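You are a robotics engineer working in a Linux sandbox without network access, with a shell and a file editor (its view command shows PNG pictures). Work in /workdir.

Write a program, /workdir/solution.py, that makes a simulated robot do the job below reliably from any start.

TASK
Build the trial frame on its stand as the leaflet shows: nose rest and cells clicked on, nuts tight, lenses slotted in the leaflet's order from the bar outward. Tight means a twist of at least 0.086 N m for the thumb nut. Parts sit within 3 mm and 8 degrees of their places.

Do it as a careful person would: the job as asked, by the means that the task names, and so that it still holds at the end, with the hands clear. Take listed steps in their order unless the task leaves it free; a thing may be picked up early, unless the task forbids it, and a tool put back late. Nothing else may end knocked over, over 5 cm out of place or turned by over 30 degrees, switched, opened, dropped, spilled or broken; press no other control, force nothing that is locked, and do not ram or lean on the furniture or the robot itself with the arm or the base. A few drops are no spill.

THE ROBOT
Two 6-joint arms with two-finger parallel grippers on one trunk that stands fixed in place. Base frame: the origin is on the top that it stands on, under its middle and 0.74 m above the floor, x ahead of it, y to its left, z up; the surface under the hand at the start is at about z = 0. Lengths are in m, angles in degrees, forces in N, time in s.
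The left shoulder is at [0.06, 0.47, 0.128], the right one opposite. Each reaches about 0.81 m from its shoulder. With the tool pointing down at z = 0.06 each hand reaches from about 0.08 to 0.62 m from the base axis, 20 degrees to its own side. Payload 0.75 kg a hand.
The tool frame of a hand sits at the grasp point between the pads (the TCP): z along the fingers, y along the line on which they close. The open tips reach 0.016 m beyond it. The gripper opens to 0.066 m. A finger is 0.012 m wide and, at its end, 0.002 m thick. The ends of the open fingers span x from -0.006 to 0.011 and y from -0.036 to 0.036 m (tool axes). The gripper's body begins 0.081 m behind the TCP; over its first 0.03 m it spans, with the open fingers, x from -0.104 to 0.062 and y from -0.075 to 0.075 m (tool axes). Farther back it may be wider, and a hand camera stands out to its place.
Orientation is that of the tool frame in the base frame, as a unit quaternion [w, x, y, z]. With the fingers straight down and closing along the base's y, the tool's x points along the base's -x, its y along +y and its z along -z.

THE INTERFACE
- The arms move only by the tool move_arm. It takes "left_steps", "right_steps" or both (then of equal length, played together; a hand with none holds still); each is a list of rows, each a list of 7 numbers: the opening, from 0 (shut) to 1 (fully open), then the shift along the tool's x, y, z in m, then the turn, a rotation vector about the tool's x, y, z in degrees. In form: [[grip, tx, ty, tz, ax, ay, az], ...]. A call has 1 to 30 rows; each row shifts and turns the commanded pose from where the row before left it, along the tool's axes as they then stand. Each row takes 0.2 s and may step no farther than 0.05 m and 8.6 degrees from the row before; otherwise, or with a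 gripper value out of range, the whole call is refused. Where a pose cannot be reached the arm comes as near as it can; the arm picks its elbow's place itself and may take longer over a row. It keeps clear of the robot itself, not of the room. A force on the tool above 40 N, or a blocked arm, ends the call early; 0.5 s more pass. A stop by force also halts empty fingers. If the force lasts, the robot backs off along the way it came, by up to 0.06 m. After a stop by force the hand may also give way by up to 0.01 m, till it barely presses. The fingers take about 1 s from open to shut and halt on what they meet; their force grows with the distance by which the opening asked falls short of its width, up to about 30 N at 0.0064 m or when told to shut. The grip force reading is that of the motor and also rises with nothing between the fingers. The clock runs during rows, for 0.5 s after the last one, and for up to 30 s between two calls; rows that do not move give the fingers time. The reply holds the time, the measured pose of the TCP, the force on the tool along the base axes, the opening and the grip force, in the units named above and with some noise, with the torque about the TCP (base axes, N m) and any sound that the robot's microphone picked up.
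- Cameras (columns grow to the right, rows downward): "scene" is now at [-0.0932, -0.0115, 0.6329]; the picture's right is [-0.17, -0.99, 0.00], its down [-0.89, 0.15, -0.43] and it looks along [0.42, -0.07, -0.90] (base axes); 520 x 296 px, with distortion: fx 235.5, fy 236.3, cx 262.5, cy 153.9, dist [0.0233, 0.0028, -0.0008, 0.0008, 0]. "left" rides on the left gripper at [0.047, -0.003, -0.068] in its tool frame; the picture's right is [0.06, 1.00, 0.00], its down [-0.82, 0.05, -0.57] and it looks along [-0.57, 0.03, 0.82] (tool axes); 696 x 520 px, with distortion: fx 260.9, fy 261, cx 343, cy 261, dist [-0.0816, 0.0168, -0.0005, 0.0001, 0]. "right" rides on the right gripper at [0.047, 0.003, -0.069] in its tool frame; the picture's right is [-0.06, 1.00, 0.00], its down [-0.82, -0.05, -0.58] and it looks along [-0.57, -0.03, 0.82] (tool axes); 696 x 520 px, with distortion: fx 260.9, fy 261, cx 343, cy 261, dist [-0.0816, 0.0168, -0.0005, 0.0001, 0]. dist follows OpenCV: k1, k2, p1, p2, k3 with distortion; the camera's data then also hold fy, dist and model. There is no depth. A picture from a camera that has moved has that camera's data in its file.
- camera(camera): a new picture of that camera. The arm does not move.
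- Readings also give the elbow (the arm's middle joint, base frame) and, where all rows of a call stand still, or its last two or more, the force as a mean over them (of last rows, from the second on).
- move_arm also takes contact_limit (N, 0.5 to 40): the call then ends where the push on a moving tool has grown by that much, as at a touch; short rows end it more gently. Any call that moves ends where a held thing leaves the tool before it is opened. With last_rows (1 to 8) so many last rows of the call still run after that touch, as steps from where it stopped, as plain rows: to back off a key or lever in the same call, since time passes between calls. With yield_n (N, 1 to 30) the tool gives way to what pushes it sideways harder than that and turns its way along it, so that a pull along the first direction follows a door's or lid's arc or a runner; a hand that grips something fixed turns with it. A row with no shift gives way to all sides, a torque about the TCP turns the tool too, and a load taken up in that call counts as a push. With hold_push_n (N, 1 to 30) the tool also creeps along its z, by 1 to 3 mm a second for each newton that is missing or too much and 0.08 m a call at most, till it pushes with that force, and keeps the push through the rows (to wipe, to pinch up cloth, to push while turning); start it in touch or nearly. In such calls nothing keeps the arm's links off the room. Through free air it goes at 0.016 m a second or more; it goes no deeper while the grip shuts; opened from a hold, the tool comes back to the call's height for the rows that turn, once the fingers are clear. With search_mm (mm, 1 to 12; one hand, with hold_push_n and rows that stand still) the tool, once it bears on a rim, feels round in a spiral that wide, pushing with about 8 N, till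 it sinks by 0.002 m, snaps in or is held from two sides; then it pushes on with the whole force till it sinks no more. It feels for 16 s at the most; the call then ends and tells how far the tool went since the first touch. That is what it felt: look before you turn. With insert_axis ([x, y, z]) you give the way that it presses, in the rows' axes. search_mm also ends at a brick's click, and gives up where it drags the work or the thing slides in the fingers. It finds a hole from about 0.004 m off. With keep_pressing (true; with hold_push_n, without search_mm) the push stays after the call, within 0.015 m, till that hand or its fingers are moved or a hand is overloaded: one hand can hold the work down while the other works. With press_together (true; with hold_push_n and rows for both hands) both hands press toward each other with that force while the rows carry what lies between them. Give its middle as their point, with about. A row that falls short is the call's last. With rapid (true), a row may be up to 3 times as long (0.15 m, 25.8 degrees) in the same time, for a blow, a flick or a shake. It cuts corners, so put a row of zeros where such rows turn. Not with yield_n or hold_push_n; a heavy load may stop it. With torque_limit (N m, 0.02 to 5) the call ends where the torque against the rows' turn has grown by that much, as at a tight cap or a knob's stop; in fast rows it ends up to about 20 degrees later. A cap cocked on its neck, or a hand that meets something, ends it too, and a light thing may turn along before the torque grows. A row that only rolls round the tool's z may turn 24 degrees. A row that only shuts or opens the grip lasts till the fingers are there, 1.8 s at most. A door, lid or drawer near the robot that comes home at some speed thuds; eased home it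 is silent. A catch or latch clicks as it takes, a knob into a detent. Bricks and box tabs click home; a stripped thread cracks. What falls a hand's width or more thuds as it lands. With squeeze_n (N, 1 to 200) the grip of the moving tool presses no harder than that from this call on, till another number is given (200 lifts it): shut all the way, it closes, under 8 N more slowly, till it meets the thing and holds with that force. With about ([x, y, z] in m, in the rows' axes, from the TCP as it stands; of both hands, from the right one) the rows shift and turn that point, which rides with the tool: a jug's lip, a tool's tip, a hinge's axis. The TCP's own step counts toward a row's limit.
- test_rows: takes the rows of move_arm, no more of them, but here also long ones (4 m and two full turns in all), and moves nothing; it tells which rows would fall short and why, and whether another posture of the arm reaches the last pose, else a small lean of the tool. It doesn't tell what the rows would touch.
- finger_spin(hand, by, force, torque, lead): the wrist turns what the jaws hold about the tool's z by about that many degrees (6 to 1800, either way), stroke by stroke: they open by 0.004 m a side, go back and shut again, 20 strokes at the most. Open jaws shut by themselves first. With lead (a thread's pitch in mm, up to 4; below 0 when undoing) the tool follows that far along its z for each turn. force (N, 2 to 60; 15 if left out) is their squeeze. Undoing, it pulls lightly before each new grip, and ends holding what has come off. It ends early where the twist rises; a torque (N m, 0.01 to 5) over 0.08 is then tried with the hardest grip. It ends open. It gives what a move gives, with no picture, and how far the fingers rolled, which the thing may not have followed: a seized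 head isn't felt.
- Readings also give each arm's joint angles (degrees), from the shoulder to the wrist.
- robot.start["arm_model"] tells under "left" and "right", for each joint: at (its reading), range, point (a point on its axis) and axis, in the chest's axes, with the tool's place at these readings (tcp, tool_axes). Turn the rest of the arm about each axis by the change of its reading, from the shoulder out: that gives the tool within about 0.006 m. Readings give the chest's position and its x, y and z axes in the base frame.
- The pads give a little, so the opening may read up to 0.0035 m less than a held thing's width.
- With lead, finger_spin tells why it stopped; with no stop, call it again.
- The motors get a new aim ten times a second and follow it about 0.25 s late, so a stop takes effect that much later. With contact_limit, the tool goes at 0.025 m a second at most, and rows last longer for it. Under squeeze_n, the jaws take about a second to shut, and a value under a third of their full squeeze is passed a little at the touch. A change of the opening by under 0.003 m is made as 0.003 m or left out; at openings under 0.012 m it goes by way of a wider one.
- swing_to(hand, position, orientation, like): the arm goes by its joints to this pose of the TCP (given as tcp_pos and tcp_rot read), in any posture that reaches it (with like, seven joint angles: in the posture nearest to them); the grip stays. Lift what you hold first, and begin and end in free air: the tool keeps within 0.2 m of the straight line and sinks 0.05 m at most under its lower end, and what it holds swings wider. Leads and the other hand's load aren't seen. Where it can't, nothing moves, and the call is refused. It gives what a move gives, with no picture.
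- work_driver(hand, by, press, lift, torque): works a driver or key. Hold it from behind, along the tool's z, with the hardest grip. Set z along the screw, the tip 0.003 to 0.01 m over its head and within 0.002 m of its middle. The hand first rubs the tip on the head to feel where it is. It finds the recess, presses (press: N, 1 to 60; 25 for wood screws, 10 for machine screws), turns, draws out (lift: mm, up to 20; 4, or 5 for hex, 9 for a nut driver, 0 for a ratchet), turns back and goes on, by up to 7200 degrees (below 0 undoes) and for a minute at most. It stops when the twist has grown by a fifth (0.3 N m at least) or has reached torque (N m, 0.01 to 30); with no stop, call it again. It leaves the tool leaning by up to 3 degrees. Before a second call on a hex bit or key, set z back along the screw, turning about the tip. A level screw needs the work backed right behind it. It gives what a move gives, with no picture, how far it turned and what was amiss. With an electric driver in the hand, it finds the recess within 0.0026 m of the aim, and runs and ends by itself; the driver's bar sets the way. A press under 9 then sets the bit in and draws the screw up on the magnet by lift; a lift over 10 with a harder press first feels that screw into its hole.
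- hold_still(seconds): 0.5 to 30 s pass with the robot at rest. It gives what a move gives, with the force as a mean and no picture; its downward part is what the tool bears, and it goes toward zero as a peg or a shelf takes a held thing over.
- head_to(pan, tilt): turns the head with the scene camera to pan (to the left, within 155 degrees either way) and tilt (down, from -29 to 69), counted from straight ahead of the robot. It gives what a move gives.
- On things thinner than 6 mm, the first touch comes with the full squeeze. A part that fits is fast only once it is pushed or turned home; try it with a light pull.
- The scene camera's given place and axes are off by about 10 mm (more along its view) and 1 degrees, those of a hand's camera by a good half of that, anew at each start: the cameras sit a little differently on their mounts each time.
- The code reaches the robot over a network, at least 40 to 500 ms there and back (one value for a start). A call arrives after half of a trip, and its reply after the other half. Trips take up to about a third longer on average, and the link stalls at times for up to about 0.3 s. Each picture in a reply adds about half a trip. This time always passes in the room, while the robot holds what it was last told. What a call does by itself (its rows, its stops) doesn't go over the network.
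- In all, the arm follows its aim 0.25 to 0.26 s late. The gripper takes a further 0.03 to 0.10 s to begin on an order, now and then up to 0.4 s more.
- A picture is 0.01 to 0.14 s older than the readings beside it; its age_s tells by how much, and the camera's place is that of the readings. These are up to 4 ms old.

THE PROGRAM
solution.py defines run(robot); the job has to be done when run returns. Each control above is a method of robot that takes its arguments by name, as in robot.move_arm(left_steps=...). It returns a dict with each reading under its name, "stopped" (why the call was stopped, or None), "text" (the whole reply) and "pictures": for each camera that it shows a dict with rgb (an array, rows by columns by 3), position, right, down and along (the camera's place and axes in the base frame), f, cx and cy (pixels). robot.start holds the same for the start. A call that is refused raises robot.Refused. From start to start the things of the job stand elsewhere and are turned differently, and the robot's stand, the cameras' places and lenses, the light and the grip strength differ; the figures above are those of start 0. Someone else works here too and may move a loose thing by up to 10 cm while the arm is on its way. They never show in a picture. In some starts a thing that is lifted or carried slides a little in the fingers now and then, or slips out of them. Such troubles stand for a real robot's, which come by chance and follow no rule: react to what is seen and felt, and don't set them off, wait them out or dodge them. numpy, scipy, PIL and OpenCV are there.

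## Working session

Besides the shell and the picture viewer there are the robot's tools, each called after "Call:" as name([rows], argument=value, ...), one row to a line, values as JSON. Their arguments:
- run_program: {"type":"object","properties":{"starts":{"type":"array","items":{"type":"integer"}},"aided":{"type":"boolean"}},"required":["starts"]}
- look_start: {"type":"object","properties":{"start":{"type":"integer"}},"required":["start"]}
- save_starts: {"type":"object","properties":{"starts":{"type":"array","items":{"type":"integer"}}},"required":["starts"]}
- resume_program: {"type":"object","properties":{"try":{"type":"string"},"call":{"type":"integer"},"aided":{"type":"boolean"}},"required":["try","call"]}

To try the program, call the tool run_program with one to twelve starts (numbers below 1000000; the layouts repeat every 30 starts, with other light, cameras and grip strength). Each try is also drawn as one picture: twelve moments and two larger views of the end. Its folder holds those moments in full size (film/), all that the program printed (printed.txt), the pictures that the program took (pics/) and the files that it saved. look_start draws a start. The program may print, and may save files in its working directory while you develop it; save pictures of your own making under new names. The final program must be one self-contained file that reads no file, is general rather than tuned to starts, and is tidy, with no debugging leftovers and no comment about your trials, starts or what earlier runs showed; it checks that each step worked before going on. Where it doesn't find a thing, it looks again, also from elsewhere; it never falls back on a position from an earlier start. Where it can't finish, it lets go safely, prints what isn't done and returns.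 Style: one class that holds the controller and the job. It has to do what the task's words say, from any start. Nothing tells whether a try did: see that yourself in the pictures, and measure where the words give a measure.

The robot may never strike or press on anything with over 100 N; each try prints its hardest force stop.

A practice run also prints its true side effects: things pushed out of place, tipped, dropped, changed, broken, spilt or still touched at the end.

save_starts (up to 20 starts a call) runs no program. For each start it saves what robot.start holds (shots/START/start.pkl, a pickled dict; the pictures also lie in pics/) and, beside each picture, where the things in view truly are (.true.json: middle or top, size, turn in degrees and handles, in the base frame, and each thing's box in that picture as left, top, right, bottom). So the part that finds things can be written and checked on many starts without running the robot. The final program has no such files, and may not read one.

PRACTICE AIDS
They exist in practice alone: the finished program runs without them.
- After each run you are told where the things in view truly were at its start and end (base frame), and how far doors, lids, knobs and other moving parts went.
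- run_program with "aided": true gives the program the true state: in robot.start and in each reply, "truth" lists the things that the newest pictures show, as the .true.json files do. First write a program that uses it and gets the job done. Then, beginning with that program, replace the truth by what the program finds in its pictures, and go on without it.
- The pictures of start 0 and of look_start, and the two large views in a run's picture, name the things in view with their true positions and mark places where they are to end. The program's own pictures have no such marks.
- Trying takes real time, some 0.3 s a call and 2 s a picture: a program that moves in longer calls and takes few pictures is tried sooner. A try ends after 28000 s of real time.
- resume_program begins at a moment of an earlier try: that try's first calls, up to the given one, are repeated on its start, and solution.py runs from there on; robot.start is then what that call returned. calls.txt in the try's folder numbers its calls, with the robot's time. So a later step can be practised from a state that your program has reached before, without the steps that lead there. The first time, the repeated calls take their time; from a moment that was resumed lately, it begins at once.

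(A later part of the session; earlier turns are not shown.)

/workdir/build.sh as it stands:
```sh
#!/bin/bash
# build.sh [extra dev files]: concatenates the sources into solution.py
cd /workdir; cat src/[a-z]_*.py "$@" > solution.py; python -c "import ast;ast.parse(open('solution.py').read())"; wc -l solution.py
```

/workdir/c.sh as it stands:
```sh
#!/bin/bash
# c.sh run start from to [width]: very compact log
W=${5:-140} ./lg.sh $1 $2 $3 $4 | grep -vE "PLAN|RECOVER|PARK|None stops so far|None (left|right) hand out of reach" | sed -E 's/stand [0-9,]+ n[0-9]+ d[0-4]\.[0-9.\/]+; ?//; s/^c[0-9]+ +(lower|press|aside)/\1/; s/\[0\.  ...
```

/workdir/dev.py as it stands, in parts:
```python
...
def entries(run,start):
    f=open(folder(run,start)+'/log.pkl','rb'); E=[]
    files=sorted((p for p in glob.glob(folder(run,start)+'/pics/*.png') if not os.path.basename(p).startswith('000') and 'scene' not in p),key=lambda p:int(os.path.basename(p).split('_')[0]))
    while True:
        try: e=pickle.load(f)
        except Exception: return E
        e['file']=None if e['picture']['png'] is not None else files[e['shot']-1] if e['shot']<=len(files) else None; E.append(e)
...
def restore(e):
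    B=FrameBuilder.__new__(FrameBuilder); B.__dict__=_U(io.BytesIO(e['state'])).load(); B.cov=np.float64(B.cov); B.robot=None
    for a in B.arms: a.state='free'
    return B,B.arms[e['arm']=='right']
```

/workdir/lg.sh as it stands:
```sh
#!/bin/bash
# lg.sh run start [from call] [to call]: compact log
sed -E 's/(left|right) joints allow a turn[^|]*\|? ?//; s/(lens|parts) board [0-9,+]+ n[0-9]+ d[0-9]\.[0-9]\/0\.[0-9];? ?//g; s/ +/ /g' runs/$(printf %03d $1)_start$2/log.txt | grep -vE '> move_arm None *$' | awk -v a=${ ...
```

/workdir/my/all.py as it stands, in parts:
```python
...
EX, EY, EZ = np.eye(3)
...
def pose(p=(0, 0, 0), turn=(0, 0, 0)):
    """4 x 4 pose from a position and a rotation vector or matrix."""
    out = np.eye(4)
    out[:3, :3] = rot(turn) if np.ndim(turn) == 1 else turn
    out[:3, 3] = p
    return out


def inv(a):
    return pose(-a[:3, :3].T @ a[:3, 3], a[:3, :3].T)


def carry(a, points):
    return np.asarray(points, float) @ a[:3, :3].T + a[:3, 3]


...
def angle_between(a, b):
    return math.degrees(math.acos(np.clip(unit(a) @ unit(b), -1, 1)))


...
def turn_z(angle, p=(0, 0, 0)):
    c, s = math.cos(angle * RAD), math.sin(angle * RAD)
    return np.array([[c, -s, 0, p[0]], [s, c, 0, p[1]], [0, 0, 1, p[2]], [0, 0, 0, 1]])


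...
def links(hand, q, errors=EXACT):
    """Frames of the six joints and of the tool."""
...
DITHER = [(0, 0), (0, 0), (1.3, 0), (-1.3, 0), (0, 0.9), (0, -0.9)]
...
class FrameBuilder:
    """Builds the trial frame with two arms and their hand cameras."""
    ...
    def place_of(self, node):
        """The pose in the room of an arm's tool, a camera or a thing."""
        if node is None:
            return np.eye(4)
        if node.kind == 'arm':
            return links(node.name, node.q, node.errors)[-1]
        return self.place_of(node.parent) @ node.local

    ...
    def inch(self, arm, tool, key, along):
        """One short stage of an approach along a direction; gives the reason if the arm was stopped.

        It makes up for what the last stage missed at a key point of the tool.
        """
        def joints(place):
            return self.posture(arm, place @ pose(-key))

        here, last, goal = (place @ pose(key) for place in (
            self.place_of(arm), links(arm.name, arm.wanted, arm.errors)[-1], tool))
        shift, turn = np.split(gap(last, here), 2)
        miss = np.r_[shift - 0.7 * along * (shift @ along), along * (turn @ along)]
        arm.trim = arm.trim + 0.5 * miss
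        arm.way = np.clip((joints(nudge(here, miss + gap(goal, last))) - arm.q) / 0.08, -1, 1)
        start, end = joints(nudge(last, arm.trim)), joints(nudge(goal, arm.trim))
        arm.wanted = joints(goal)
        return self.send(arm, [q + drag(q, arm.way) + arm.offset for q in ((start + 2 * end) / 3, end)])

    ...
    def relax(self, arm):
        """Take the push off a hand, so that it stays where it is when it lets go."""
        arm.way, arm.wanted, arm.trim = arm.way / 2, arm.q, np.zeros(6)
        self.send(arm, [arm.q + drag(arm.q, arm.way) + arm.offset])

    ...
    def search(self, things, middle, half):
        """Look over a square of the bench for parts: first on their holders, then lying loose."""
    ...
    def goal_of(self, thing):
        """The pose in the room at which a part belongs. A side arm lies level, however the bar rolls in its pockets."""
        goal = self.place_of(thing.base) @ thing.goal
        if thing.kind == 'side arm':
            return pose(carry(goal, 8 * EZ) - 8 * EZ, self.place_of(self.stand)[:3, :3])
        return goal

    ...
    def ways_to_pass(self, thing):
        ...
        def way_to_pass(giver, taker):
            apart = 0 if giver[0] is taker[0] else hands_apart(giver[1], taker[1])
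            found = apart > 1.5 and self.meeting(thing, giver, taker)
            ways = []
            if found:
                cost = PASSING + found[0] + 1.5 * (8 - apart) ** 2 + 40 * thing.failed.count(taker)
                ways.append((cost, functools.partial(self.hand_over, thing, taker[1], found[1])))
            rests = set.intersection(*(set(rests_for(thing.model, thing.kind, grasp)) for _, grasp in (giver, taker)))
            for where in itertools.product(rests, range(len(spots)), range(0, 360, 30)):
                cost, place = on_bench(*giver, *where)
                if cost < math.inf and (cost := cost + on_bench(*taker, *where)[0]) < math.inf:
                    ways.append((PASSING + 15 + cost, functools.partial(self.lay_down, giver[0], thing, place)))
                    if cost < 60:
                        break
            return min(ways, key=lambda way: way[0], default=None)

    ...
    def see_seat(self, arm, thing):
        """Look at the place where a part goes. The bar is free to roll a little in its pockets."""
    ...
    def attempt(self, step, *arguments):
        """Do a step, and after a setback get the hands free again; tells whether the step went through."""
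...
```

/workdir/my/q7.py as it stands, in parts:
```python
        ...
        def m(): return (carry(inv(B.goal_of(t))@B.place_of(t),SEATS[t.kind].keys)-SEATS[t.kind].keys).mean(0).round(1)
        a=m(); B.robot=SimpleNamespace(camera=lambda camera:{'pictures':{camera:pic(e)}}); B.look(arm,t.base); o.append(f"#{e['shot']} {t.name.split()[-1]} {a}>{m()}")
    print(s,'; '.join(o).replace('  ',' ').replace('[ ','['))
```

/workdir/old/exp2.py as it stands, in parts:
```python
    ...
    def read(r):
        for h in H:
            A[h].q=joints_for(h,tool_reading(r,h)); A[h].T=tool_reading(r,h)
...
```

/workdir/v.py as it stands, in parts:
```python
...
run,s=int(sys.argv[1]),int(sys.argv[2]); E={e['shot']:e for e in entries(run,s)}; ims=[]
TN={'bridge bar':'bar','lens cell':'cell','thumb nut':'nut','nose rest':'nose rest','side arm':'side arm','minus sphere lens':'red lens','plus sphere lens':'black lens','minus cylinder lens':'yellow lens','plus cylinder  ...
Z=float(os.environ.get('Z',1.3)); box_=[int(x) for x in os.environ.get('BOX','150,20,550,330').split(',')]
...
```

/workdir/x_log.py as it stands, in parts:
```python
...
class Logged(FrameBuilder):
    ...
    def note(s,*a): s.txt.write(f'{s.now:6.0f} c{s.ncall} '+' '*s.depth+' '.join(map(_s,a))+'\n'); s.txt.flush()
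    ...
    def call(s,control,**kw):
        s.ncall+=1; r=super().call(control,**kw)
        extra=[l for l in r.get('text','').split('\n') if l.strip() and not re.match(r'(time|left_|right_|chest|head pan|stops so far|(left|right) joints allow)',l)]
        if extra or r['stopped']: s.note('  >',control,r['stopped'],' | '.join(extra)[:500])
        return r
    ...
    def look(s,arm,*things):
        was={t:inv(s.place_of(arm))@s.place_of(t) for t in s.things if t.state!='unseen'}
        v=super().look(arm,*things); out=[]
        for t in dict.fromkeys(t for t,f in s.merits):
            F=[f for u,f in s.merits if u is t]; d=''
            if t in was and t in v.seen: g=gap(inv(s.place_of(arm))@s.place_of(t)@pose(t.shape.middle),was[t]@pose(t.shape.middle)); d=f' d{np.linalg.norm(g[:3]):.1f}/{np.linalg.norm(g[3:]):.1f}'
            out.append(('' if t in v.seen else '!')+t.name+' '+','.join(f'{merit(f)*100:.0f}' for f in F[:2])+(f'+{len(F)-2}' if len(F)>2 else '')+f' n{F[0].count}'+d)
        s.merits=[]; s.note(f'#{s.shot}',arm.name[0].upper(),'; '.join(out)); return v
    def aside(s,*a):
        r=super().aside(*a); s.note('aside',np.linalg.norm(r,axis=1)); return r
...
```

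```bash
cd /workdir && ./c.sh 25 72 404 455 150 | cut -c1-220; K=bar,nut,arm python tr.py 25 72 90 125 | cut -c1-200; cat > my/q32.py <<'E'
# the hand's lean at each run-down / tighten, and the bar afterwards
exec(open('dev.py').read()); import re
for run in map(int,sys.argv[1:]):
  for f in sorted(glob.glob(f'runs/0{run}_*/log.txt')):
    s=int(re.search(r'start(\d+)',f)[1]); o=[]
    for e in entries(run,s):
        w=e['where']
        if 'leave_nut' in w:
            B,arm=restore(e); S=B.place_of(B.stand); z=S[:3,:3].T@B.place_of(arm)[:3,2]; nut=min(B.parts[6:8],key=lambda n:np.linalg.norm(B.goal_of(n)[:3,3]-B.place_of(arm)[:3,3]))
            T={t['name']:t for t in e['truth']}; tr='?'
            if 'bridge bar' in T and 'trial frame stand' in T:
                S=T['trial frame stand']; S=turn_z(S['yaw'],np.array(S['centre'])*(1000,1000,0)); t=T['bridge bar']; d=(carry(inv(S),np.array(t['centre'])*1000)-(0,-30,76)).round().astype(int); tr='ok' if d[2]<1 else str(d)
            o.append(f"{'r' if 'run_down' in w else 't'}{nut.name[0]}{angle_between(z,-EZ):.0f}:{tr}")
    print(run,s,' '.join(o))
E
timeout 500 python my/q32.py 22 25
```

```text
lower 0.29 4.64 [ 1. -3.5 9.7] [ 0.3 -0.]; c408 #93 L bar 49,53 n288 d0.6/0.1; left nut 50,56 n74 d0.9/2.7
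c408 sits True [ 0.1 -0.4 3.8] 2.61 [3.8]
c408 RUN_DOWN left nut
c410 #94 L bar 44,46 n273 d0.3/0.4; left nut 48,52 n74 d0.5/0.6
c412 #95 L bar 44,45 n248 d0.1/0.1; left nut 49,48 n76 d0.1/0.3
aside [0.4]; lower -0.01 1.67 [ 1.6 -4.9 1.2] [-0. 0.8]; lower -1.67 -1.54 [ 2.5 -8.7 1.3] [0.1 0.4]; c422 stroke 300 1810 14.40 [ 2.9 -3.6]
c424 stroke 300 1510 14.40 [-0.9 3.2]
c426 stroke 300 1210 14.40 [ 0.9 0.5 -0.9]
c428 stroke 300 910 15.20 [ 1. -3.1 -1.1]
c431 #96 L bar 28,59 n213 d6.3/5.1; left nut 51,50 n70 d1.0/4.4
c431 sits True [-0.2 0.1 2.3] 1.37 [2.3]
c431 RUN_DOWN left nut
c433 #97 L bar 59,60 n214 d0.6/0.9; left nut 50,52 n68 d0.2/0.2
c433 SETBACK the bar is not as it was
c434 EXAMINE bar
c436 #98 L stand 59,58 n299 d0.6/0.1
c439 #99 R 
c441 #100 R stand 61,62 n474 d0.9/0.1
c441 PICK right bar grasp[52. 0. -4.]z[ 0. 0. -1.]y[0. 1.] 33.80
c443 #101 R bar 59,60 n222 d2.8/0.7
c445 #102 R bar 58,60 n288 d0.9/0.3
aside [0.6]; lower -1.00 0.22 [ 2. 3.2 -0.1] [0. 0.1]; c453 opening 9.00
c455 #103 R bar 61,48 n153 d8.7/10.3
c455 INSERT right bar 23.80

"solution.py", line 2410, in build
any(self.attempt(self.get_bearings) for _ in range(3)) and self.work():

"solution.py", line 2397, in work
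thing)

"solution.py", line 2331, in attempt


"solution.py", line 2498, in advance
s.now>LIMIT: raise TimeoutError

TimeoutError

#92 c401 [insert] nutL(-70,-31,93 y60 t3)
#93 c408 [check_fit] nutL(-70,-30,90 y72 t0)
#96 c431 [check_fit] bar(2,-34,80 y-4 t3) armR(71,24,70 y1 t5) nutL(-69,-30,88 y-64 t3)
#103 c455 [pick] bar(0,-35,93 y-4 t10) armR(69,17,79 y-1 t18) armL(-69,33,69 y1 t5) nutL(-71,-31,93 y-64 t10)
#105 c459 [insert] bar(-3,-30,98 y0 t3) armR(58,23,64 y6 t25) armL(-80,31,84 y6 t10)
#106 c465 [insert] bar(0,-30,85 y0 t3) armR(60,24,52 y9 t23) armL(-76,31,75 y6 t5) nutL(-69,-30,101 y-60 t3)
#108 c474 [insert] bar(1,-30,98 y0 t3) armR(60,24,66 y9 t22) armL(-76,31,86 y5 t8)
#109 c480 [insert] bar(0,-30,84 y0 t4) armR(59,25,53 y9 t21) armL(-76,32,75 y5 t5)
#111 c487 [insert] bar(3,-30,99 y0 t5) armR(60,24,67 y11 t21) armL(-74,32,89 y5 t8)
#112 c493 [insert] bar(1,-30,86 y0 t5) armR(59,25,55 y11 t20) armL(-75,32,76 y5 t7) nutL(-68,-31,102 y-60 t5)
#114 c503 [insert] bar(-2,-29,99 y0 t3) armR(56,26,73 y11 t22) armL(-77,33,81 y4 t7)
#115 c509 [insert] bar(-1,-30,83 y0 t4) armR(59,25,57 y10 t20) armL(-75,33,74 y4 t1) nutL(-71,-30,94 y-61 t4)
#116 c518 [check_fit] bar(0,-29,76 y0 t0) armR(58,26,49 y12 t20) armL(-75,33,73 y4 t9) nutL(-70,-30,88 y-60 t0)
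22 31 rl1:ok rl1:ok tl1:ok
22 32 rl1:ok rl1:ok tl0:ok rr0:ok rr2:ok tr1:ok
22 33 rl2:ok rl1:ok tl0:ok
22 34 rl0:ok rl0:ok tl1:ok rr1:ok rr1:ok tr0:ok
22 36 
22 39 rl0:ok rl1:[-1 -2  3] tl2:[-1 -2  3] rr0:ok rr0:ok tr0:ok
22 47 rl1:ok rl0:ok tl0:ok rr0:ok rr2:ok tr0:ok
22 49 
22 50 rl1:ok rl0:ok tl0:ok rr2:ok rr0:ok tr0:ok
22 51 rl1:ok rl0:ok tl0:ok rr0:ok rr1:ok tr1:ok
22 52 rl1:ok rl1:ok tl1:ok
22 54 rl1:ok rl0:ok tl0:ok rr2:ok rr1:ok tr0:ok
25 60 rl2:ok rl0:ok tl2:ok
25 65 rl1:ok rl0:ok tl1:ok rr1:ok rr1:ok tr1:ok
25 67 rl1:ok rl1:ok tl0:ok rr1:ok rr0:ok tr2:ok
25 68 rl0:ok rl1:ok tl1:ok rr0:ok rr0:ok tr0:ok
25 70 rl0:ok rl2:ok tl0:ok rr2:ok rr2:ok tr1:ok
25 71 rl0:ok rl0:ok tl0:ok rr1:ok rr1:ok tr1:ok
25 72 rl1:[ 2 -4  4] rl0:[2 0 3]
25 73 rl1:ok rl1:ok tl0:ok rr1:ok rr1:ok tr1:ok
25 74 rl0:ok rl0:ok tl0:ok rr0:ok rr1:ok tr1:ok
25 75 rl1:ok rl5:ok tl2:ok rr0:ok rr0:ok tr0:ok
25 78 rl0:ok rl0:ok tl0:ok rr0:ok rr1:ok tr1:ok
25 83 rr1:ok rr0:ok tr0:ok
```

```bash
cd /workdir && cat > x_exp.py <<'E'
RESUME='/workdir/runs/025_start70/states/323.pkl'
def experiment(B):
    nut=B.parts[6]; arm=nut.parent; DITHER[:]=[OFF]*6
    lower=B.lower
    def low(arm,tool,key,depth,up=EZ):
        h=lower(arm,tool,key,depth,up)
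        if h>6.8:
            B.relax(arm)
            t=B.now; r=B.call('move_arm',left_steps=[[0,0,0,0,0,0,0]]*5,hold_push_n=3,search_mm=4)
            arm.aim,arm.sure=arm.q,False
            h=(carry(B.place_of(arm),key)-carry(tool,key))@up
            B.note('searched',float(B.now-t),float(h),arm.force,FrameBuilder.aside(B,arm,tool,key[None],up)[0])
            B.look(arm,B.parts[0])
        return h
    B.lower=low
    B.attempt(B.advance,nut)
OFF=(0,-1.5)
E
./build.sh x_log.py x_exp.py; ls runs/025_start70/states | sort -n | tr '\n' ' ' | cut -c1-200; grep -E "^323 " runs/025_start70/calls.txt
```

```text
2542 solution.py
20.pkl 34.pkl 60.pkl 67.pkl 87.pkl 104.pkl 130.pkl 144.pkl 169.pkl 184.pkl 202.pkl 222.pkl 237.pkl 256.pkl 270.pkl 297.pkl 303.pkl 323.pkl 343.pkl 356.pkl 378.pkl 404.pkl 427.pkl 448.pkl 484.pkl 491.p
323 446.7 s camera
```

Call:
resume_program(try="025_start70", call=323, aided=true)

```text
start 70: the program ran to its end; ended at 465 s after 18 calls; force stops 0; side effects: none; picture: runs/026_start70/film.png
truly, at the start (base frame, m): trial frame stand middle [0.266, -0.031, 0.041], turned 85.0 degrees; bridge bar middle [0.402, -0.264, 0.032], turned -88.0 degrees; side arm middle [0.34, 0.287, 0.033], turned -94.0 degrees; side arm middle [0.338, 0.249, 0.033], turned -94.0 degrees; minus sphere lens middle [0.332, -0.265, 0.038], turned -88.0 degrees; plus sphere lens middle [0.27, -0.205, 0.038], turned -88.0 degrees; minus cylinder lens middle [0.275, -0.329, 0.038], turned -88.0 degrees; plus cylinder lens middle [0.33, -0.203, 0.038], turned -88.0 degrees; filter lens middle [0.272, -0.267, 0.038], turned -88.0 degrees; prism lens middle [0.335, -0.327, 0.038], turned -88.0 degrees; nose rest middle [0.278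, 0.158, 0.016], turned 63.0 degrees; lens cell middle [0.399, 0.148, 0.042], turned -94.0 degrees; thumb nut middle [0.336, 0.207, 0.014], turned 18.0 degrees; lens cell middle [0.333, 0.152, 0.042], turned -94.0 degrees; thumb nut middle [0.236, 0.131, 0.014], turned -53.0 degrees; trial lens board middle [0.341, -0.267, 0.012], turned -88.0 degrees
truly, at the end (base frame, m): trial frame stand middle [0.266, -0.031, 0.041], turned 85.0 degrees; bridge bar middle [0.296, -0.034, 0.076], turned 85.0 degrees; side arm middle [0.227, -0.098, 0.067], turned 85.0 degrees; side arm middle [0.239, 0.041, 0.067], turned 85.0 degrees; minus sphere lens middle [0.332, -0.265, 0.038], turned -88.0 degrees; plus sphere lens middle [0.27, -0.205, 0.038], turned -88.0 degrees; minus cylinder lens middle [0.275, -0.329, 0.038], turned -88.0 degrees; plus cylinder lens middle [0.33, -0.203, 0.038], turned -88.0 degrees; filter lens middle [0.272, -0.267, 0.038], turned -88.0 degrees; prism lens middle [0.335, -0.327, 0.038], turned -88.0 degrees; lens cell middle [0.305, -0.067, 0.048], turned 84.0 degrees; thumb nut middle [0.29, -0.104, 0.09], turned -13.0 degrees; lens cell middle [0.31, -0.004, 0.048], turned 85.0 degrees; thumb nut middle [0.235, 0.131, 0.014], turned -53.0 degrees; trial lens board middle [0.34, -0.267, 0.012], turned -88.0 degrees; trial frame leaflet middle [0.585, -0.029, 0.133], turned -93.0 degrees
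```

```bash
cd /workdir; cut -c1-400 runs/026_start70/log.txt
```

```text
   447 c0 PLAN left nut 0.0s
   447 c0 INSERT left left nut [  0.   0.   0.   0.   0. 150.] 29.60
   450 c2  #1 L lens board 70,70 n953 d0.4/0.1; stand 69 n125 d0.6/0.1; left nut 50,62 n50 d5.0/1.4; !bar 27,27 n20
   452 c4  #2 L lens board 73,72 n922 d0.3/0.0; stand 69 n141 d0.3/0.0; left nut 61,63 n50 d0.6/0.8; !bar 27,24 n19
   457 c10  #3 L lens board 75,75 n889 d0.3/0.1; stand 71 n161 d0.3/0.1; left nut 64,65 n50 d0.3/0.5; !bar 12,11 n13
   457 c10  aside [0.2]
   459 c11  lower 6.14 8.08 [-2.9 10.2 -0.4] [-0.3  0.7  0. ]
   460 c12  lower 3.14 7.88 [ 2.7 -9.9  4.2] [-0.1  0.7  0. ]
   461 c13  lower 0.14 6.35 [ 1.9 -9.7  4.2] [ 0.5  0.4 -0. ]
   462 c14  lower -2.86 6.13 [-0.1 -3.5 14.9] [-0.8  1.9  0.1]
   465 c18  #4 L lens board 71,71 n875 d0.2/0.1; stand 58,59 n244 d0.4/0.1; bar 38,34 n48 d0.9/0.7; left nut 41,41 n57 d1.8/2.1
   465 c18  sits True [-0.2  0.4  4.5] 1.46 [4.5]
   465 c18 END
```

```bash
cd /workdir && cat > my/q33.py <<'E'
# slides in the fingers: change of the true middle in the tool's frame between shots
exec(open('dev.py').read()); import re
TN={'bridge bar':'bar','lens cell':'cell','thumb nut':'nut','nose rest':'nose rest','side arm':'side arm','minus sphere lens':'red lens','plus sphere lens':'black lens','minus cylinder lens':'yellow lens','plus cylinder lens':'blue lens','filter lens':'green lens','prism lens':'white lens'}
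for run in map(int,sys.argv[1:]):
  for f in sorted(glob.glob(f'runs/0{run}_*/log.txt')):
    s=int(re.search(r'start(\d+)',f)[1]); last=None; E=list(entries(run,s))
    for e,n in zip(E,E[1:]):
        if not {'pick','insert','hand_over'}&set(e['where']): continue
        B,arm=restore(e); th=arm.load
        if not th: last=None; continue
        A,_=restore(n); a2=A.arms[B.arms.index(arm)]; T=links(arm.name,arm.q,a2.errors)[-1]; t2=A.parts[B.parts.index(th)]
        c=[np.array(t['centre'])*1000 for t in e['truth'] if TN.get(t['name'])==th.model]
        if not c: continue
        c=min(c,key=lambda c:np.linalg.norm(c-T[:3,3])); loc=carry(inv(T),c)
        if np.linalg.norm(loc)>90: continue
        if last and last[0]==(th.name,arm.name) and t2.state=='held':
            est=carry(t2.local,th.shape.middle)-carry(th.local,th.shape.middle); d=loc-last[1]
            if np.linalg.norm(est)>2.5 and th.kind in('nut','cell','nose rest'): print(run,s,f"#{e['shot']}",th.kind,'true',d.round(),'est',est.round(1),'down',(-T[2,:3]).round(1),'was',last[2].round(1))
        last=(th.name,arm.name),loc,-T[2,:3]
E
timeout 570 python my/q33.py 22 25 | head -60
```

```text
22 33 #61 cell true [ 0. -2.  4.] est [1.8 0.1 3. ] down [0.8 0.2 0.6] was [-0.2  0.2  1. ]
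22 33 #120 nut true [1. 0. 0.] est [-4.8  0.5  6. ] down [ 0. -0.  1.] was [ 0. -0.  1.]
25 71 #36 cell true [-1. -0.  7.] est [ 0.7 -0.1  5.2] down [-0.3  0.   1. ] was [-0.3  0.   1. ]
```

```bash
cd /workdir && cat > my/q34.py <<'E'
# held nuts: estimate in the tool's frame from pick to insert, against the truth (through the stand)
exec(open('dev.py').read()); import re
for run in map(int,sys.argv[1:]):
  for f in sorted(glob.glob(f'runs/0{run}_*/log.txt')):
    s=int(re.search(r'start(\d+)',f)[1]); E=list(entries(run,s)); first=None; row=None
    for e,n in zip(E,E[1:]):
        if not {'pick','insert'}&set(e['where']):
            continue
        B,arm=restore(e); th=arm.load
        if not th or th.kind!='nut':
            if row: print(row)
            row=first=None; continue
        if first is None: first=carry(th.local,th.shape.middle)
        A,_=restore(n); a2=A.arms[B.arms.index(arm)]; t2=A.parts[B.parts.index(th)]
        if 'insert' not in e['where'] or t2.state!='held' and False: continue
        S=[t for t in e['truth'] if t['name']=='trial frame stand']; c=[np.array(t['centre'])*1000 for t in e['truth'] if t['name']=='thumb nut']
        if not S or not c or 'approach' not in e['where'] or (row and 'done' in row): continue
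        S=turn_z(S[0]['yaw'],np.array(S[0]['centre'])*(1000,1000,0)); T=S@inv(B.place_of(B.stand))@B.place_of(arm)
        c=min(c,key=lambda c:np.linalg.norm(c-T[:3,3])); loc=carry(inv(T),c)
        if np.linalg.norm(loc)<40: row=f"{run} {s} #{e['shot']} picked {first.round(1)} est {(carry(th.local,th.shape.middle)-first).round(1)} true {(loc-first).round(1)} down {(-T[2,:3]).round(1)}"
E
timeout 570 python my/q34.py 22 25 | sed 's/  */ /g; s/\[ /[/g' | head -60
```

```text
22 31 #88 picked [3.1 0. 13.6] est [-0.8 0. -0.3] true [0.3 0.1 0.4] down [0.2 -0. 1. ]
22 31 #118 picked [2.3 -0. 14. ] est [0.2 0.5 3.8] true [-0.1 0.4 -0.5] down [-0.4 0. 0.9]
22 32 #106 picked [4.4 0. 13.7] est [-0.3 0.1 0.1] true [-1.9 -0.3 0.8] down [0. -0. 1.]
22 32 #125 picked [4.8 0. 13.9] est [0.2 0.2 0.3] true [0.8 -0.8 0.4] down [0.1 0. 1. ]
22 33 #102 picked [2.7 -0. 13.9] est [0.2 0.2 -1.3] true [-0.5 0.3 -0.1] down [-0.3 -0. 0.9]
22 33 #121 picked [4.3 0. 14.3] est [-4.8 0.6 6.4] true [0.1 -1. 0.6] down [-0.3 0. 0.9]
22 34 #108 picked [3.1 -0. 13.7] est [0.2 0.1 0.4] true [0.9 0.1 0.9] down [0. 0. 1.]
22 34 #127 picked [2.9 -0. 14.3] est [-0.1 0.1 -0.2] true [-0.9 0.7 -0.1] down [0.1 0. 1. ]
22 39 #125 picked [2.9 0. 14.5] est [-0.3 -0. -0.4] true [-0.4 -0.2 0.8] down [0. 0. 1.]
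22 39 #196 picked [2.8 0. 13.7] est [0.6 0.1 -1.2] true [2.1 0.5 -1. ] down [0.1 0. 1. ]
22 47 #86 picked [3.1 -0. 14. ] est [0.2 -0. -0.7] true [1. 0.7 -0.3] down [-0. -0. 1.]
22 47 #106 picked [2.9 -0. 14.1] est [-0.2 -0. -0.5] true [0. -0.6 -0.2] down [0. -0. 1.]
22 50 #93 picked [3.5 -0. 14. ] est [-0.3 0.1 -0.3] true [-0.1 -0.2 0.4] down [0. 0. 1.]
22 50 #117 picked [2.7 -0. 14.6] est [-0.1 0.2 -1.3] true [-0.3 -0.1 -2.2] down [-0.8 -0. 0.5]
22 51 #80 picked [5.4 -0. 14.6] est [-0.3 0. 0.3] true [-1.4 -0.4 1.6] down [0. 0. 1.]
22 51 #100 picked [7.5 0. 13.7] est [-1.5 0. 0.3] true [-1.2 -0.1 0.3] down [0.7 -0. 0.7]
22 52 #82 picked [0.6 -0. 14.1] est [-0.3 0. -0.3] true [-0.6 0.3 -0.3] down [-0. -0. 1.]
22 52 #107 picked [3.4 0. 13.5] est [-1.4 0.4 0.2] true [-0.1 -1. -0.1] down [-0.5 0. 0.9]
22 54 #67 picked [3.7 0. 13.5] est [-0.4 -0. 0.1] true [0.2 0.1 0.8] down [-0. 0. 1.]
22 54 #89 picked [3.5 -0. 15. ] est [-1.2 0. 0.8] true [-0.1 0.6 1. ] down [-0.4 0. 0.9]
25 60 #83 picked [4.1 0. 14.3] est [-0.4 -0. 0.7] true [-0.9 0.3 0.9] down [0. -0. 1.]
25 60 #102 picked [3.9 -0. 14.3] est [0.2 -0. 0.3] true [-0.3 0. 0.5] down [-0. -0. 1.]
25 65 #76 picked [2.8 -0. 13.8] est [-0.2 -0. -0. ] true [0.2 0.4 1.9] down [0. 0. 1.]
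25 65 #100 picked [2.9 -0. 13.6] est [-0.1 0.1 -0. ] true [-0.6 -0.2 0.7] down [-0.7 -0. 0.7]
25 67 #78 picked [2.5 -0. 14.2] est [-0.2 0. 0.4] true [0.7 0.1 1.3] down [-0. -0. 1.]
25 67 #98 picked [1.8 -0. 14.9] est [0.4 -0. 0.1] true [0.1 0.7 0.6] down [-0.3 -0. 1. ]
25 67 #112 picked [3.2 0. 13.8] est [-0.2 -0.1 -0. ] true [0.2 0.7 -0.5] down [-0. -0. 1.]
25 68 #99 picked [3.8 -0. 11. ] est [0. -0. 0.5] true [0.6 -0. 0.5] down [0. 0. 1.]
25 68 #118 picked [1.9 -0. 15. ] est [-0.1 0.1 0.2] true [-0.3 -0.5 2.4] down [-0. 0. 1.]
25 70 #85 picked [1.3 0. 14.6] est [-1.9 -0.2 3.8] true [-2.1 -0.5 4.8] down [-0.4 -0. 0.9]
25 70 #104 picked [4. 0. 13.9] est [-0.3 -0.1 -0. ] true [-0.2 0.7 0.4] down [-0. -0. 1.]
25 71 #86 picked [3.4 0. 13.6] est [0.6 0.1 1.8] true [0.3 0.4 3.1] down [0. 0. 1.]
25 71 #116 picked [3.4 0. 13.7] est [-0. -0. 0.3] true [-1.4 -0.9 1.7] down [0. 0. 1.]
25 72 #92 picked [2.5 -0. 12.6] est [0. -0. 0.3] true [0.7 0.4 1.2] down [-0. 0. 1.]
25 73 #81 picked [3.8 -0. 16. ] est [-0.5 0.1 -0.1] true [-0.7 -0.1 1.5] down [-0. 0. 1.]
25 73 #110 picked [2.9 -0. 13.5] est [1. 0. 1.] true [0.9 -0.4 2.1] down [-0. -0. 1.]
25 74 #94 picked [3. 0. 13.8] est [-0.2 0.1 0.1] true [-0.7 -0.5 -0.1] down [-0. 0. 1.]
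25 74 #118 picked [3.5 0. 13.5] est [0.1 -0.2 2. ] true [0.6 0.6 0.7] down [-0.7 -0. 0.8]
25 75 #86 picked [2.7 0. 14.6] est [0.3 0. -0.2] true [-0.7 0.1 0.5] down [-0.2 0. 1. ]
25 75 #106 picked [3.5 0. 14.3] est [0.2 -0. 0. ] true [0. -0.2 0.1] down [-0.3 -0. 1. ]
25 78 #95 picked [3.3 -0. 14.1] est [-0.6 0.1 -0.1] true [-0.5 0.5 0.1] down [-0. 0. 1.]
25 78 #114 picked [3. -0. 14.7] est [-0. 0. 0.4] true [-0.2 0.1 0.6] down [0. 0. 1.]
25 83 #123 picked [4.5 0. 16.4] est [2.9 0. 0.5] true [4.1 -0.2 0.9] down [-0.3 0. 1. ]
```

```bash
cd /workdir && sed -i 's/^OFF=.*/OFF=(0,3.5)/; s/if h>6.8:/if h>0:/' x_exp.py && ./build.sh x_log.py x_exp.py
```

```text
2542 solution.py
```

Call:
resume_program(try="025_start70", call=323, aided=true)

```text
start 70: the program ran to its end; ended at 450 s after 2 calls; force stops 0; side effects: none; picture: runs/027_start70/film.png
truly, at the start (base frame, m): trial frame stand middle [0.266, -0.031, 0.041], turned 85.0 degrees; bridge bar middle [0.402, -0.264, 0.032], turned -88.0 degrees; side arm middle [0.34, 0.287, 0.033], turned -94.0 degrees; side arm middle [0.338, 0.249, 0.033], turned -94.0 degrees; minus sphere lens middle [0.332, -0.265, 0.038], turned -88.0 degrees; plus sphere lens middle [0.27, -0.205, 0.038], turned -88.0 degrees; minus cylinder lens middle [0.275, -0.329, 0.038], turned -88.0 degrees; plus cylinder lens middle [0.33, -0.203, 0.038], turned -88.0 degrees; filter lens middle [0.272, -0.267, 0.038], turned -88.0 degrees; prism lens middle [0.335, -0.327, 0.038], turned -88.0 degrees; nose rest middle [0.278, 0.158, 0.016], turned 63.0 degrees; lens cell middle [0.399, 0.148, 0.042], turned -94.0 degrees; thumb nut middle [0.336, 0.207, 0.014], turned 18.0 degrees; lens cell middle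 [0.333, 0.152, 0.042], turned -94.0 degrees; thumb nut middle [0.236, 0.131, 0.014], turned -53.0 degrees; trial lens board middle [0.341, -0.267, 0.012], turned -88.0 degrees
truly, at the end (base frame, m): trial frame stand middle [0.266, -0.031, 0.041], turned 85.0 degrees; bridge bar middle [0.297, -0.034, 0.076], turned 85.0 degrees; side arm middle [0.228, -0.099, 0.067], turned 85.0 degrees; side arm middle [0.24, 0.041, 0.067], turned 85.0 degrees; minus sphere lens middle [0.332, -0.265, 0.038], turned -88.0 degrees; plus sphere lens middle [0.27, -0.205, 0.038], turned -88.0 degrees; minus cylinder lens middle [0.275, -0.329, 0.038], turned -88.0 degrees; plus cylinder lens middle [0.33, -0.203, 0.038], turned -88.0 degrees; filter lens middle [0.272, -0.267, 0.038], turned -88.0 degrees; prism lens middle [0.335, -0.327, 0.038], turned -88.0 degrees; nose rest middle [0.291, -0.034, 0.062], turned 85.0 degrees; lens cell middle [0.305, -0.067, 0.048], turned 84.0 degrees; thumb nut middle [0.326, 0.193, 0.015], turned -31.0 degrees; lens cell middle [0.311, -0.004, 0.048], turned 85.0 degrees; thumb nut middle [0.235, 0.131, 0.014], turned -53.0 degrees; frame parts board middle [0.336, 0.207, 0.035], turned -94.0 degrees
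```

```bash
cd /workdir; tail -n +6 runs/027_start70/log.txt | cut -c1-500; K=nut,bar python tr.py 27 70
```

```text
   449 c1  LOSE left nut
   450 c2 END
```

```bash
cd /workdir && cut -c1-300 runs/027_start70/log.txt
```

```text
   447 c0 PLAN left nut 0.0s
   447 c0 INSERT left left nut [  0.   0.   0.   0.   0. 150.] 29.60
   449 c1    > move_arm stopped in row 4 (left hand): the held thing left the tool; the commanded pose is now the measured one stopped in row 4 (left hand): the held thing left the tool; the commanded pose is now the measured one
   449 c1 SETBACK the left arm was stopped: stopped in row 4 (left hand): the held thing left the tool; the commanded pose is now the measured one
   449 c1 RECOVER
   449 c1  LOSE left nut
   450 c2 END
```

Call:
resume_program(try="025_start70", call=323, aided=true)

```text
start 70: the program ran to its end; ended at 450 s after 2 calls; force stops 0; side effects: none; picture: runs/028_start70/film.png
truly, at the start (base frame, m): trial frame stand middle [0.266, -0.031, 0.041], turned 85.0 degrees; bridge bar middle [0.402, -0.264, 0.032], turned -88.0 degrees; side arm middle [0.34, 0.287, 0.033], turned -94.0 degrees; side arm middle [0.338, 0.249, 0.033], turned -94.0 degrees; minus sphere lens middle [0.332, -0.265, 0.038], turned -88.0 degrees; plus sphere lens middle [0.27, -0.205, 0.038], turned -88.0 degrees; minus cylinder lens middle [0.275, -0.329, 0.038], turned -88.0 degrees; plus cylinder lens middle [0.33, -0.203, 0.038], turned -88.0 degrees; filter lens middle [0.272, -0.267, 0.038], turned -88.0 degrees; prism lens middle [0.335, -0.327, 0.038], turned -88.0 degrees; nose rest middle [0.278, 0.158, 0.016], turned 63.0 degrees; lens cell middle [0.399, 0.148, 0.042], turned -94.0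 degrees; thumb nut middle [0.336, 0.207, 0.014], turned 18.0 degrees; lens cell middle [0.333, 0.152, 0.042], turned -94.0 degrees; thumb nut middle [0.236, 0.131, 0.014], turned -53.0 degrees; trial lens board middle [0.341, -0.267, 0.012], turned -88.0 degrees
truly, at the end (base frame, m): trial frame stand middle [0.266, -0.031, 0.041], turned 85.0 degrees; bridge bar middle [0.297, -0.034, 0.076], turned 85.0 degrees; side arm middle [0.228, -0.099, 0.067], turned 85.0 degrees; side arm middle [0.24, 0.041, 0.067], turned 85.0 degrees; minus sphere lens middle [0.332, -0.265, 0.038], turned -88.0 degrees; plus sphere lens middle [0.27, -0.205, 0.038], turned -88.0 degrees; minus cylinder lens middle [0.275, -0.329, 0.038], turned -88.0 degrees; plus cylinder lens middle [0.33, -0.203, 0.038], turned -88.0 degrees; filter lens middle [0.272, -0.267, 0.038], turned -88.0 degrees; prism lens middle [0.335, -0.327, 0.038], turned -88.0 degrees; nose rest middle [0.291, -0.034, 0.062], turned 85.0 degrees; lens cell middle [0.305, -0.067, 0.048], turned 84.0 degrees; thumb nut middle [0.326, 0.193, 0.015], turned -31.0 degrees; lens cell middle [0.311, -0.004, 0.048], turned 85.0 degrees; thumb nut middle [0.235, 0.131, 0.014], turned -53.0 degrees; frame parts board middle [0.336, 0.207, 0.035], turned -94.0 degrees
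```

```bash
cd /workdir; cut -c1-500 runs/028_start70/log.txt; K=nut,bar python tr.py 28 70
```

```text
   447 c0 PLAN left nut 0.0s
   447 c0 INSERT left left nut [  0.   0.   0.   0.   0. 150.] 29.60
   449 c1    > move_arm stopped in row 4 (left hand): the held thing left the tool; the commanded pose is now the measured one stopped in row 4 (left hand): the held thing left the tool; the commanded pose is now the measured one
   449 c1 SETBACK the left arm was stopped: stopped in row 4 (left hand): the held thing left the tool; the commanded pose is now the measured one
   449 c1 RECOVER
   449 c1  LOSE left nut
   450 c2 END
```

```bash
cd /workdir && python - <<'E'
s=open('x_exp.py').read()
s=s.replace("DITHER[:]=[OFF]*6","DITHER[:]=[(0,-1.5)]*6; ss=B.see_seat\n    def see_seat(a,t): ss(a,t); nut.goal=nut.goal@pose((*OFF,0))\n    B.see_seat=see_seat").replace("OFF=(0,3.5)","OFF=(0,-2)")
open('x_exp.py','w').write(s)
E
./build.sh x_log.py x_exp.py
```

```text
2544 solution.py
```

Call:
resume_program(try="025_start70", call=323, aided=true)

```text
start 70: the program ran to its end; ended at 484 s after 28 calls; force stops 0; side effects: none; picture: runs/029_start70/film.png
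truly, at the start (base frame, m): trial frame stand middle [0.266, -0.031, 0.041], turned 85.0 degrees; bridge bar middle [0.402, -0.264, 0.032], turned -88.0 degrees; side arm middle [0.34, 0.287, 0.033], turned -94.0 degrees; side arm middle [0.338, 0.249, 0.033], turned -94.0 degrees; minus sphere lens middle [0.332, -0.265, 0.038], turned -88.0 degrees; plus sphere lens middle [0.27, -0.205, 0.038], turned -88.0 degrees; minus cylinder lens middle [0.275, -0.329, 0.038], turned -88.0 degrees; plus cylinder lens middle [0.33, -0.203, 0.038], turned -88.0 degrees; filter lens middle [0.272, -0.267, 0.038], turned -88.0 degrees; prism lens middle [0.335, -0.327, 0.038], turned -88.0 degrees; nose rest middle [0.278, 0.158, 0.016], turned 63.0 degrees; lens cell middle [0.399, 0.148, 0.042], turned -94.0 degrees; thumb nut middle [0.336, 0.207, 0.014], turned 18.0 degrees; lens cell middle [0.333, 0.152, 0.042], turned -94.0 degrees; thumb nut middle [0.236, 0.131, 0.014], turned -53.0 degrees; trial lens board middle [0.341, -0.267, 0.012], turned -88.0 degrees
truly, at the end (base frame, m): trial frame stand middle [0.266, -0.031, 0.041], turned 85.0 degrees; bridge bar middle [0.296, -0.034, 0.076], turned 85.0 degrees; side arm middle [0.227, -0.098, 0.067], turned 85.0 degrees; side arm middle [0.239, 0.041, 0.067], turned 85.0 degrees; minus sphere lens middle [0.332, -0.265, 0.038], turned -88.0 degrees; plus sphere lens middle [0.27, -0.205, 0.038], turned -88.0 degrees; minus cylinder lens middle [0.275, -0.329, 0.038], turned -88.0 degrees; plus cylinder lens middle [0.33, -0.203, 0.038], turned -88.0 degrees; filter lens middle [0.272, -0.267, 0.038], turned -88.0 degrees; prism lens middle [0.335, -0.327, 0.038], turned -88.0 degrees; nose rest middle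 [0.29, -0.034, 0.062], turned 85.0 degrees; lens cell middle [0.304, -0.067, 0.048], turned 84.0 degrees; thumb nut middle [0.304, -0.159, 0.007], turned -47.0 degrees; lens cell middle [0.31, -0.003, 0.048], turned 85.0 degrees; thumb nut middle [0.235, 0.131, 0.014], turned -53.0 degrees; trial lens board middle [0.34, -0.267, 0.012], turned -88.0 degrees
```

```bash
cd /workdir && tail -n +6 runs/029_start70/log.txt | cut -c1-600; K=nut,bar python tr.py 29 70
```

```text
   458 c10  aside [1.2]
   464 c17  #4 L lens board 74,74 n902 d0.2/0.0; stand 71 n159 d0.1/0.0; left nut 58,58 n50 d0.1/0.5; !bar 17,23 n13
   464 c17  aside [0.6]
   466 c18  lower 6.25 8.49 [-2.4  5.2  0. ] [ 0.4  0.4 -0. ]
   467 c19  lower 3.25 7.69 [ 0.7 -2.9  3.6] [ 0.2  0.7 -0. ]
   468 c20  lower 0.25 7.40 [  4.4 -11.    6. ] [-0.9  1.1  0.1]
   469 c21  lower -2.75 7.49 [  3.4 -10.    5.5] [-0.9  0.9  0.1]
   480 c23    > move_arm None the left tool went since the first touch: [0.0186, -0.0171, -0.0467]
   480 c23  searched 10.60 -46.04 [-2.   9.5  1.2] [-29.1  28.1   1.9]
   480 c24  #5 L lens board 75,75 n983 d0.4/0.1; stand 55,56 n261 d0.4/0.1; left nut 46,58 n50 d5.4/1.1; !bar 19,23 n97
   484 c28  #6 L lens board 70,71 n992 d0.2/0.0; stand 60,60 n447 d0.2/0.0; !bar 19,23 n48; !left nut 2,2 n83
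   484 c28  sits False [0.  0.  4.2] 0.00 [4.2]
   484 c28 END
#1 c2 [insert] STAND(266,-31,85.0) bar(0,-31,76 y0 t0)
#3 c10 [insert] nutL(-71,-35,94 y-97 t8)
#5 c24 [low] nutL(-95,-63,37 y-97 t24)
```

```bash
cd /workdir && sed -n '20,104p' src/b_models.py
```

```text
def stand_solids():
    side = wall((60.3, 78.3), (5.5, 8.4), (6.6, 8.4), (64, 70, 72))
    front = [box((60.3, 81.6), (-8.4, 8.4), (8, 64)), *mirrored([side], 1),
             wall((-8.4, 8.4), (78.7, 81.6), (79.7, 81.6), (64, 70, 72), 1)]
    rear = [box((-7.8, 7.8), (-4.9, 4.9), (8, 76.3)),
            *mirrored([wall((-4.9, 4.9), (5.2, 7.8), (6.1, 7.8), (76.3, 80.5, 82.3), 1)])]
    return {'teal': [plate(91.7, 79.7, 9.8, 8)]
            + mirrored(moved(front, (0, -30, 0)) + moved(rear, (70, 50, 0)))}


def parts_board_solids():
    posts = [box((48.2, 61.8), (y - 4.7, y + 4.7), (8, 70)) for y in (12, 78)]
    posts.append(box((60.2, 71.8), (-76.7, -67.3), (8, 54.3)))
    posts += [prism(circle(1.7, (2, y), 8), (8, 12)) for y in (-75, -35)]
    rest = [box((-7.9, 7.9), (75.1, 84.9), (8, 42)), *mirrored([box((5.6, 7.9), (75.1, 84.9), (42, 48))]),
            prism(circle(5.9), (8, 43)), prism(circle(1.7, count=8), (43, 46.5))]
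    return {'wood': [plate(99.8, 99.8, 7.7, 8)],
            'steel': posts + moved(rest, (-42, -65, 0)) + moved(rest, (-80, -65, 0))}


def lens_board_solids():
    holder = mirrored([box((-21.5, 21.5), (2.7, 4.9), (8, 24.2))], 1)
    holder += mirrored([box((20.3, 21.5), (-2.7, 2.7), (8, 24.2))])
    rest = [box((-4.8, 4.8), (-8.4, 8.4), (8, 20)), *mirrored([box((-4.8, 4.8), (6, 8.4), (20, 24))], 1)]
    holders = [s for x in (-62, 0, 62) for y in (-8, -68) for s in moved(holder, (x, y, 0))]
    return {'wood': [plate(99.8, 99.8, 7.7, 8)], 'steel': holders + mirrored(moved(rest, (55, 62, 0)))}


def bar_solids():
    stud = np.vstack([prism(circle(1.9, (70, 0), 16), (0, 8.8)), prism(circle(0.6, (70, 0), 16), (11,))])
    ribs = [box((x - 0.4, x + 0.4), (-4.8, 4.8), (0, 2.2)) for x in (7.9, 21.8, 42)]
    return {'dark': [box((-77.8, 77.8), (-4.9, 4.9), (-11.8, 0))], 'steel': mirrored([stud] + ribs)}


def clip_solids(half):
    return [box((-half, half), (-8.35, 8.35), (0, 4)), *mirrored([box((-half, half), (5.5, 8.35), (-11, 0))], 1)]


def cell_solids():
    jaw = [box((19.9, 22.9), (-31.3, -9), (-45, -33.1))]
    floor = [box((-8.2, 8.2), (-31.3, -9), (-58, -55.2))]
    for y in (-8.9, -15.9, -22.9, -29.9):
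        jaw.append(wall((15.5, 19.9), (y - 1.4, y + 1.4), (y - 0.2, y + 0.2), (-45, -33.5, -31.2)))
        floor.append(wall((-6.6, 6.6), (y - 1.4, y + 1.4), (y - 0.2, y + 0.2), (-55.2, -53, -50.5)))
    hoop = ring(17, 23.3, (-9, -5.7), 1, (0, -35.7)) + [box((-7.8, 7.8), (-9, -5.7), (-14.5, -9))]
    return {'steel': clip_solids(7.8) + hoop + mirrored(jaw) + floor}


def nose_rest_solids():
    pad = carry(pose((5.85, 0, -33.3), (0, -30, 0)), box((-1.3, 1.3), (6.3, 19.6), (-7.6, 7.6)))
    return {'orange': clip_solids(5.9) + [prism(circle(5.15), (4, 11.8))],
            'steel': [box((-2.9, 2.9), (6, 9.3), (-27, -8.6))], 'pale': mirrored([pad])}


def side_arm_solids():
    hook = carry(pose((0, 115.3, -9), (-46.5, 0, 0)), box((-2.85, 2.85), (-23, 23), (-3.8, 3.8)))
    return {'steel': ring(2.8, 6.5, (0, 3), count=16) + [box((-2.4, 2.4), (5, 23.5), (0, 3))],
            'dark': [box((-4.4, 4.4), (22.6, 99), (0.2, 9.6)), hook]}


def nut_solids():
    return {'brass': ring(2.35, 7.8, (3, 12)) + ring(2.35, 5.5, (0, 3))}


def lens_solids(colour):
    return {colour: ring(13.6, 18.85, (-1.35, 1.35), 1, count=32) + [box((-6.7, 6.7), (-1.35, 1.35), (17, 40.6))]}


def finger_solids():
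    """The finger on the +y side of a shut hand, in the tool's frame."""
    def piece(*outline):
        return np.array([(x, y, z) for x, z in outline for y in (
            0.111 * (16 - z) - 0.33, np.interp(z, (-42, -35.5, 16), (25.5, 21.7, 1.7)))])

    bulge = [(19.43 + 7.75 * math.cos(a * RAD), -49.63 + 7.75 * math.sin(a * RAD))
             for a in (45, 25, 5, -15, -35, -55, -72)]
    front, back = [(8.23, 16), (11.93, -1), (19.42, -35.5)], [(-1.47, 16), (-7.97, -1), (-21.1, -35.5)]
    hole = [(2.07, -1), (8.58, -35.5), (9.89, -42.4), (18.86, -51.9), (20.2, -52.6), (17.63, -54.7),
            (-18.45, -54.7), (-11.1, -35.5)]
    neck, heel, toe = (18.9, -38), (-19.5, -58.1), (18.85, -58.1)
    return [piece(*front[:2], *back[:2]), piece(*front[1:], *hole[:2]), piece(front[2], neck, *hole[1:3]),
            piece(neck, *bulge[:4], *hole[2:4]), piece(*bulge[3:], toe, *hole[3:5]), piece(toe, *hole[4:6]),
            piece(toe, heel, *hole[5:7]), piece(*back[1:], hole[0], hole[7]),
            piece(back[2], (-26.1, -48.6), (-26.9, -52), (-26.7, -54.6), heel, *hole[6:]),
            box((-19.5, 18.85), (7.9, 25.5), (-70.15, -58.1))]
```

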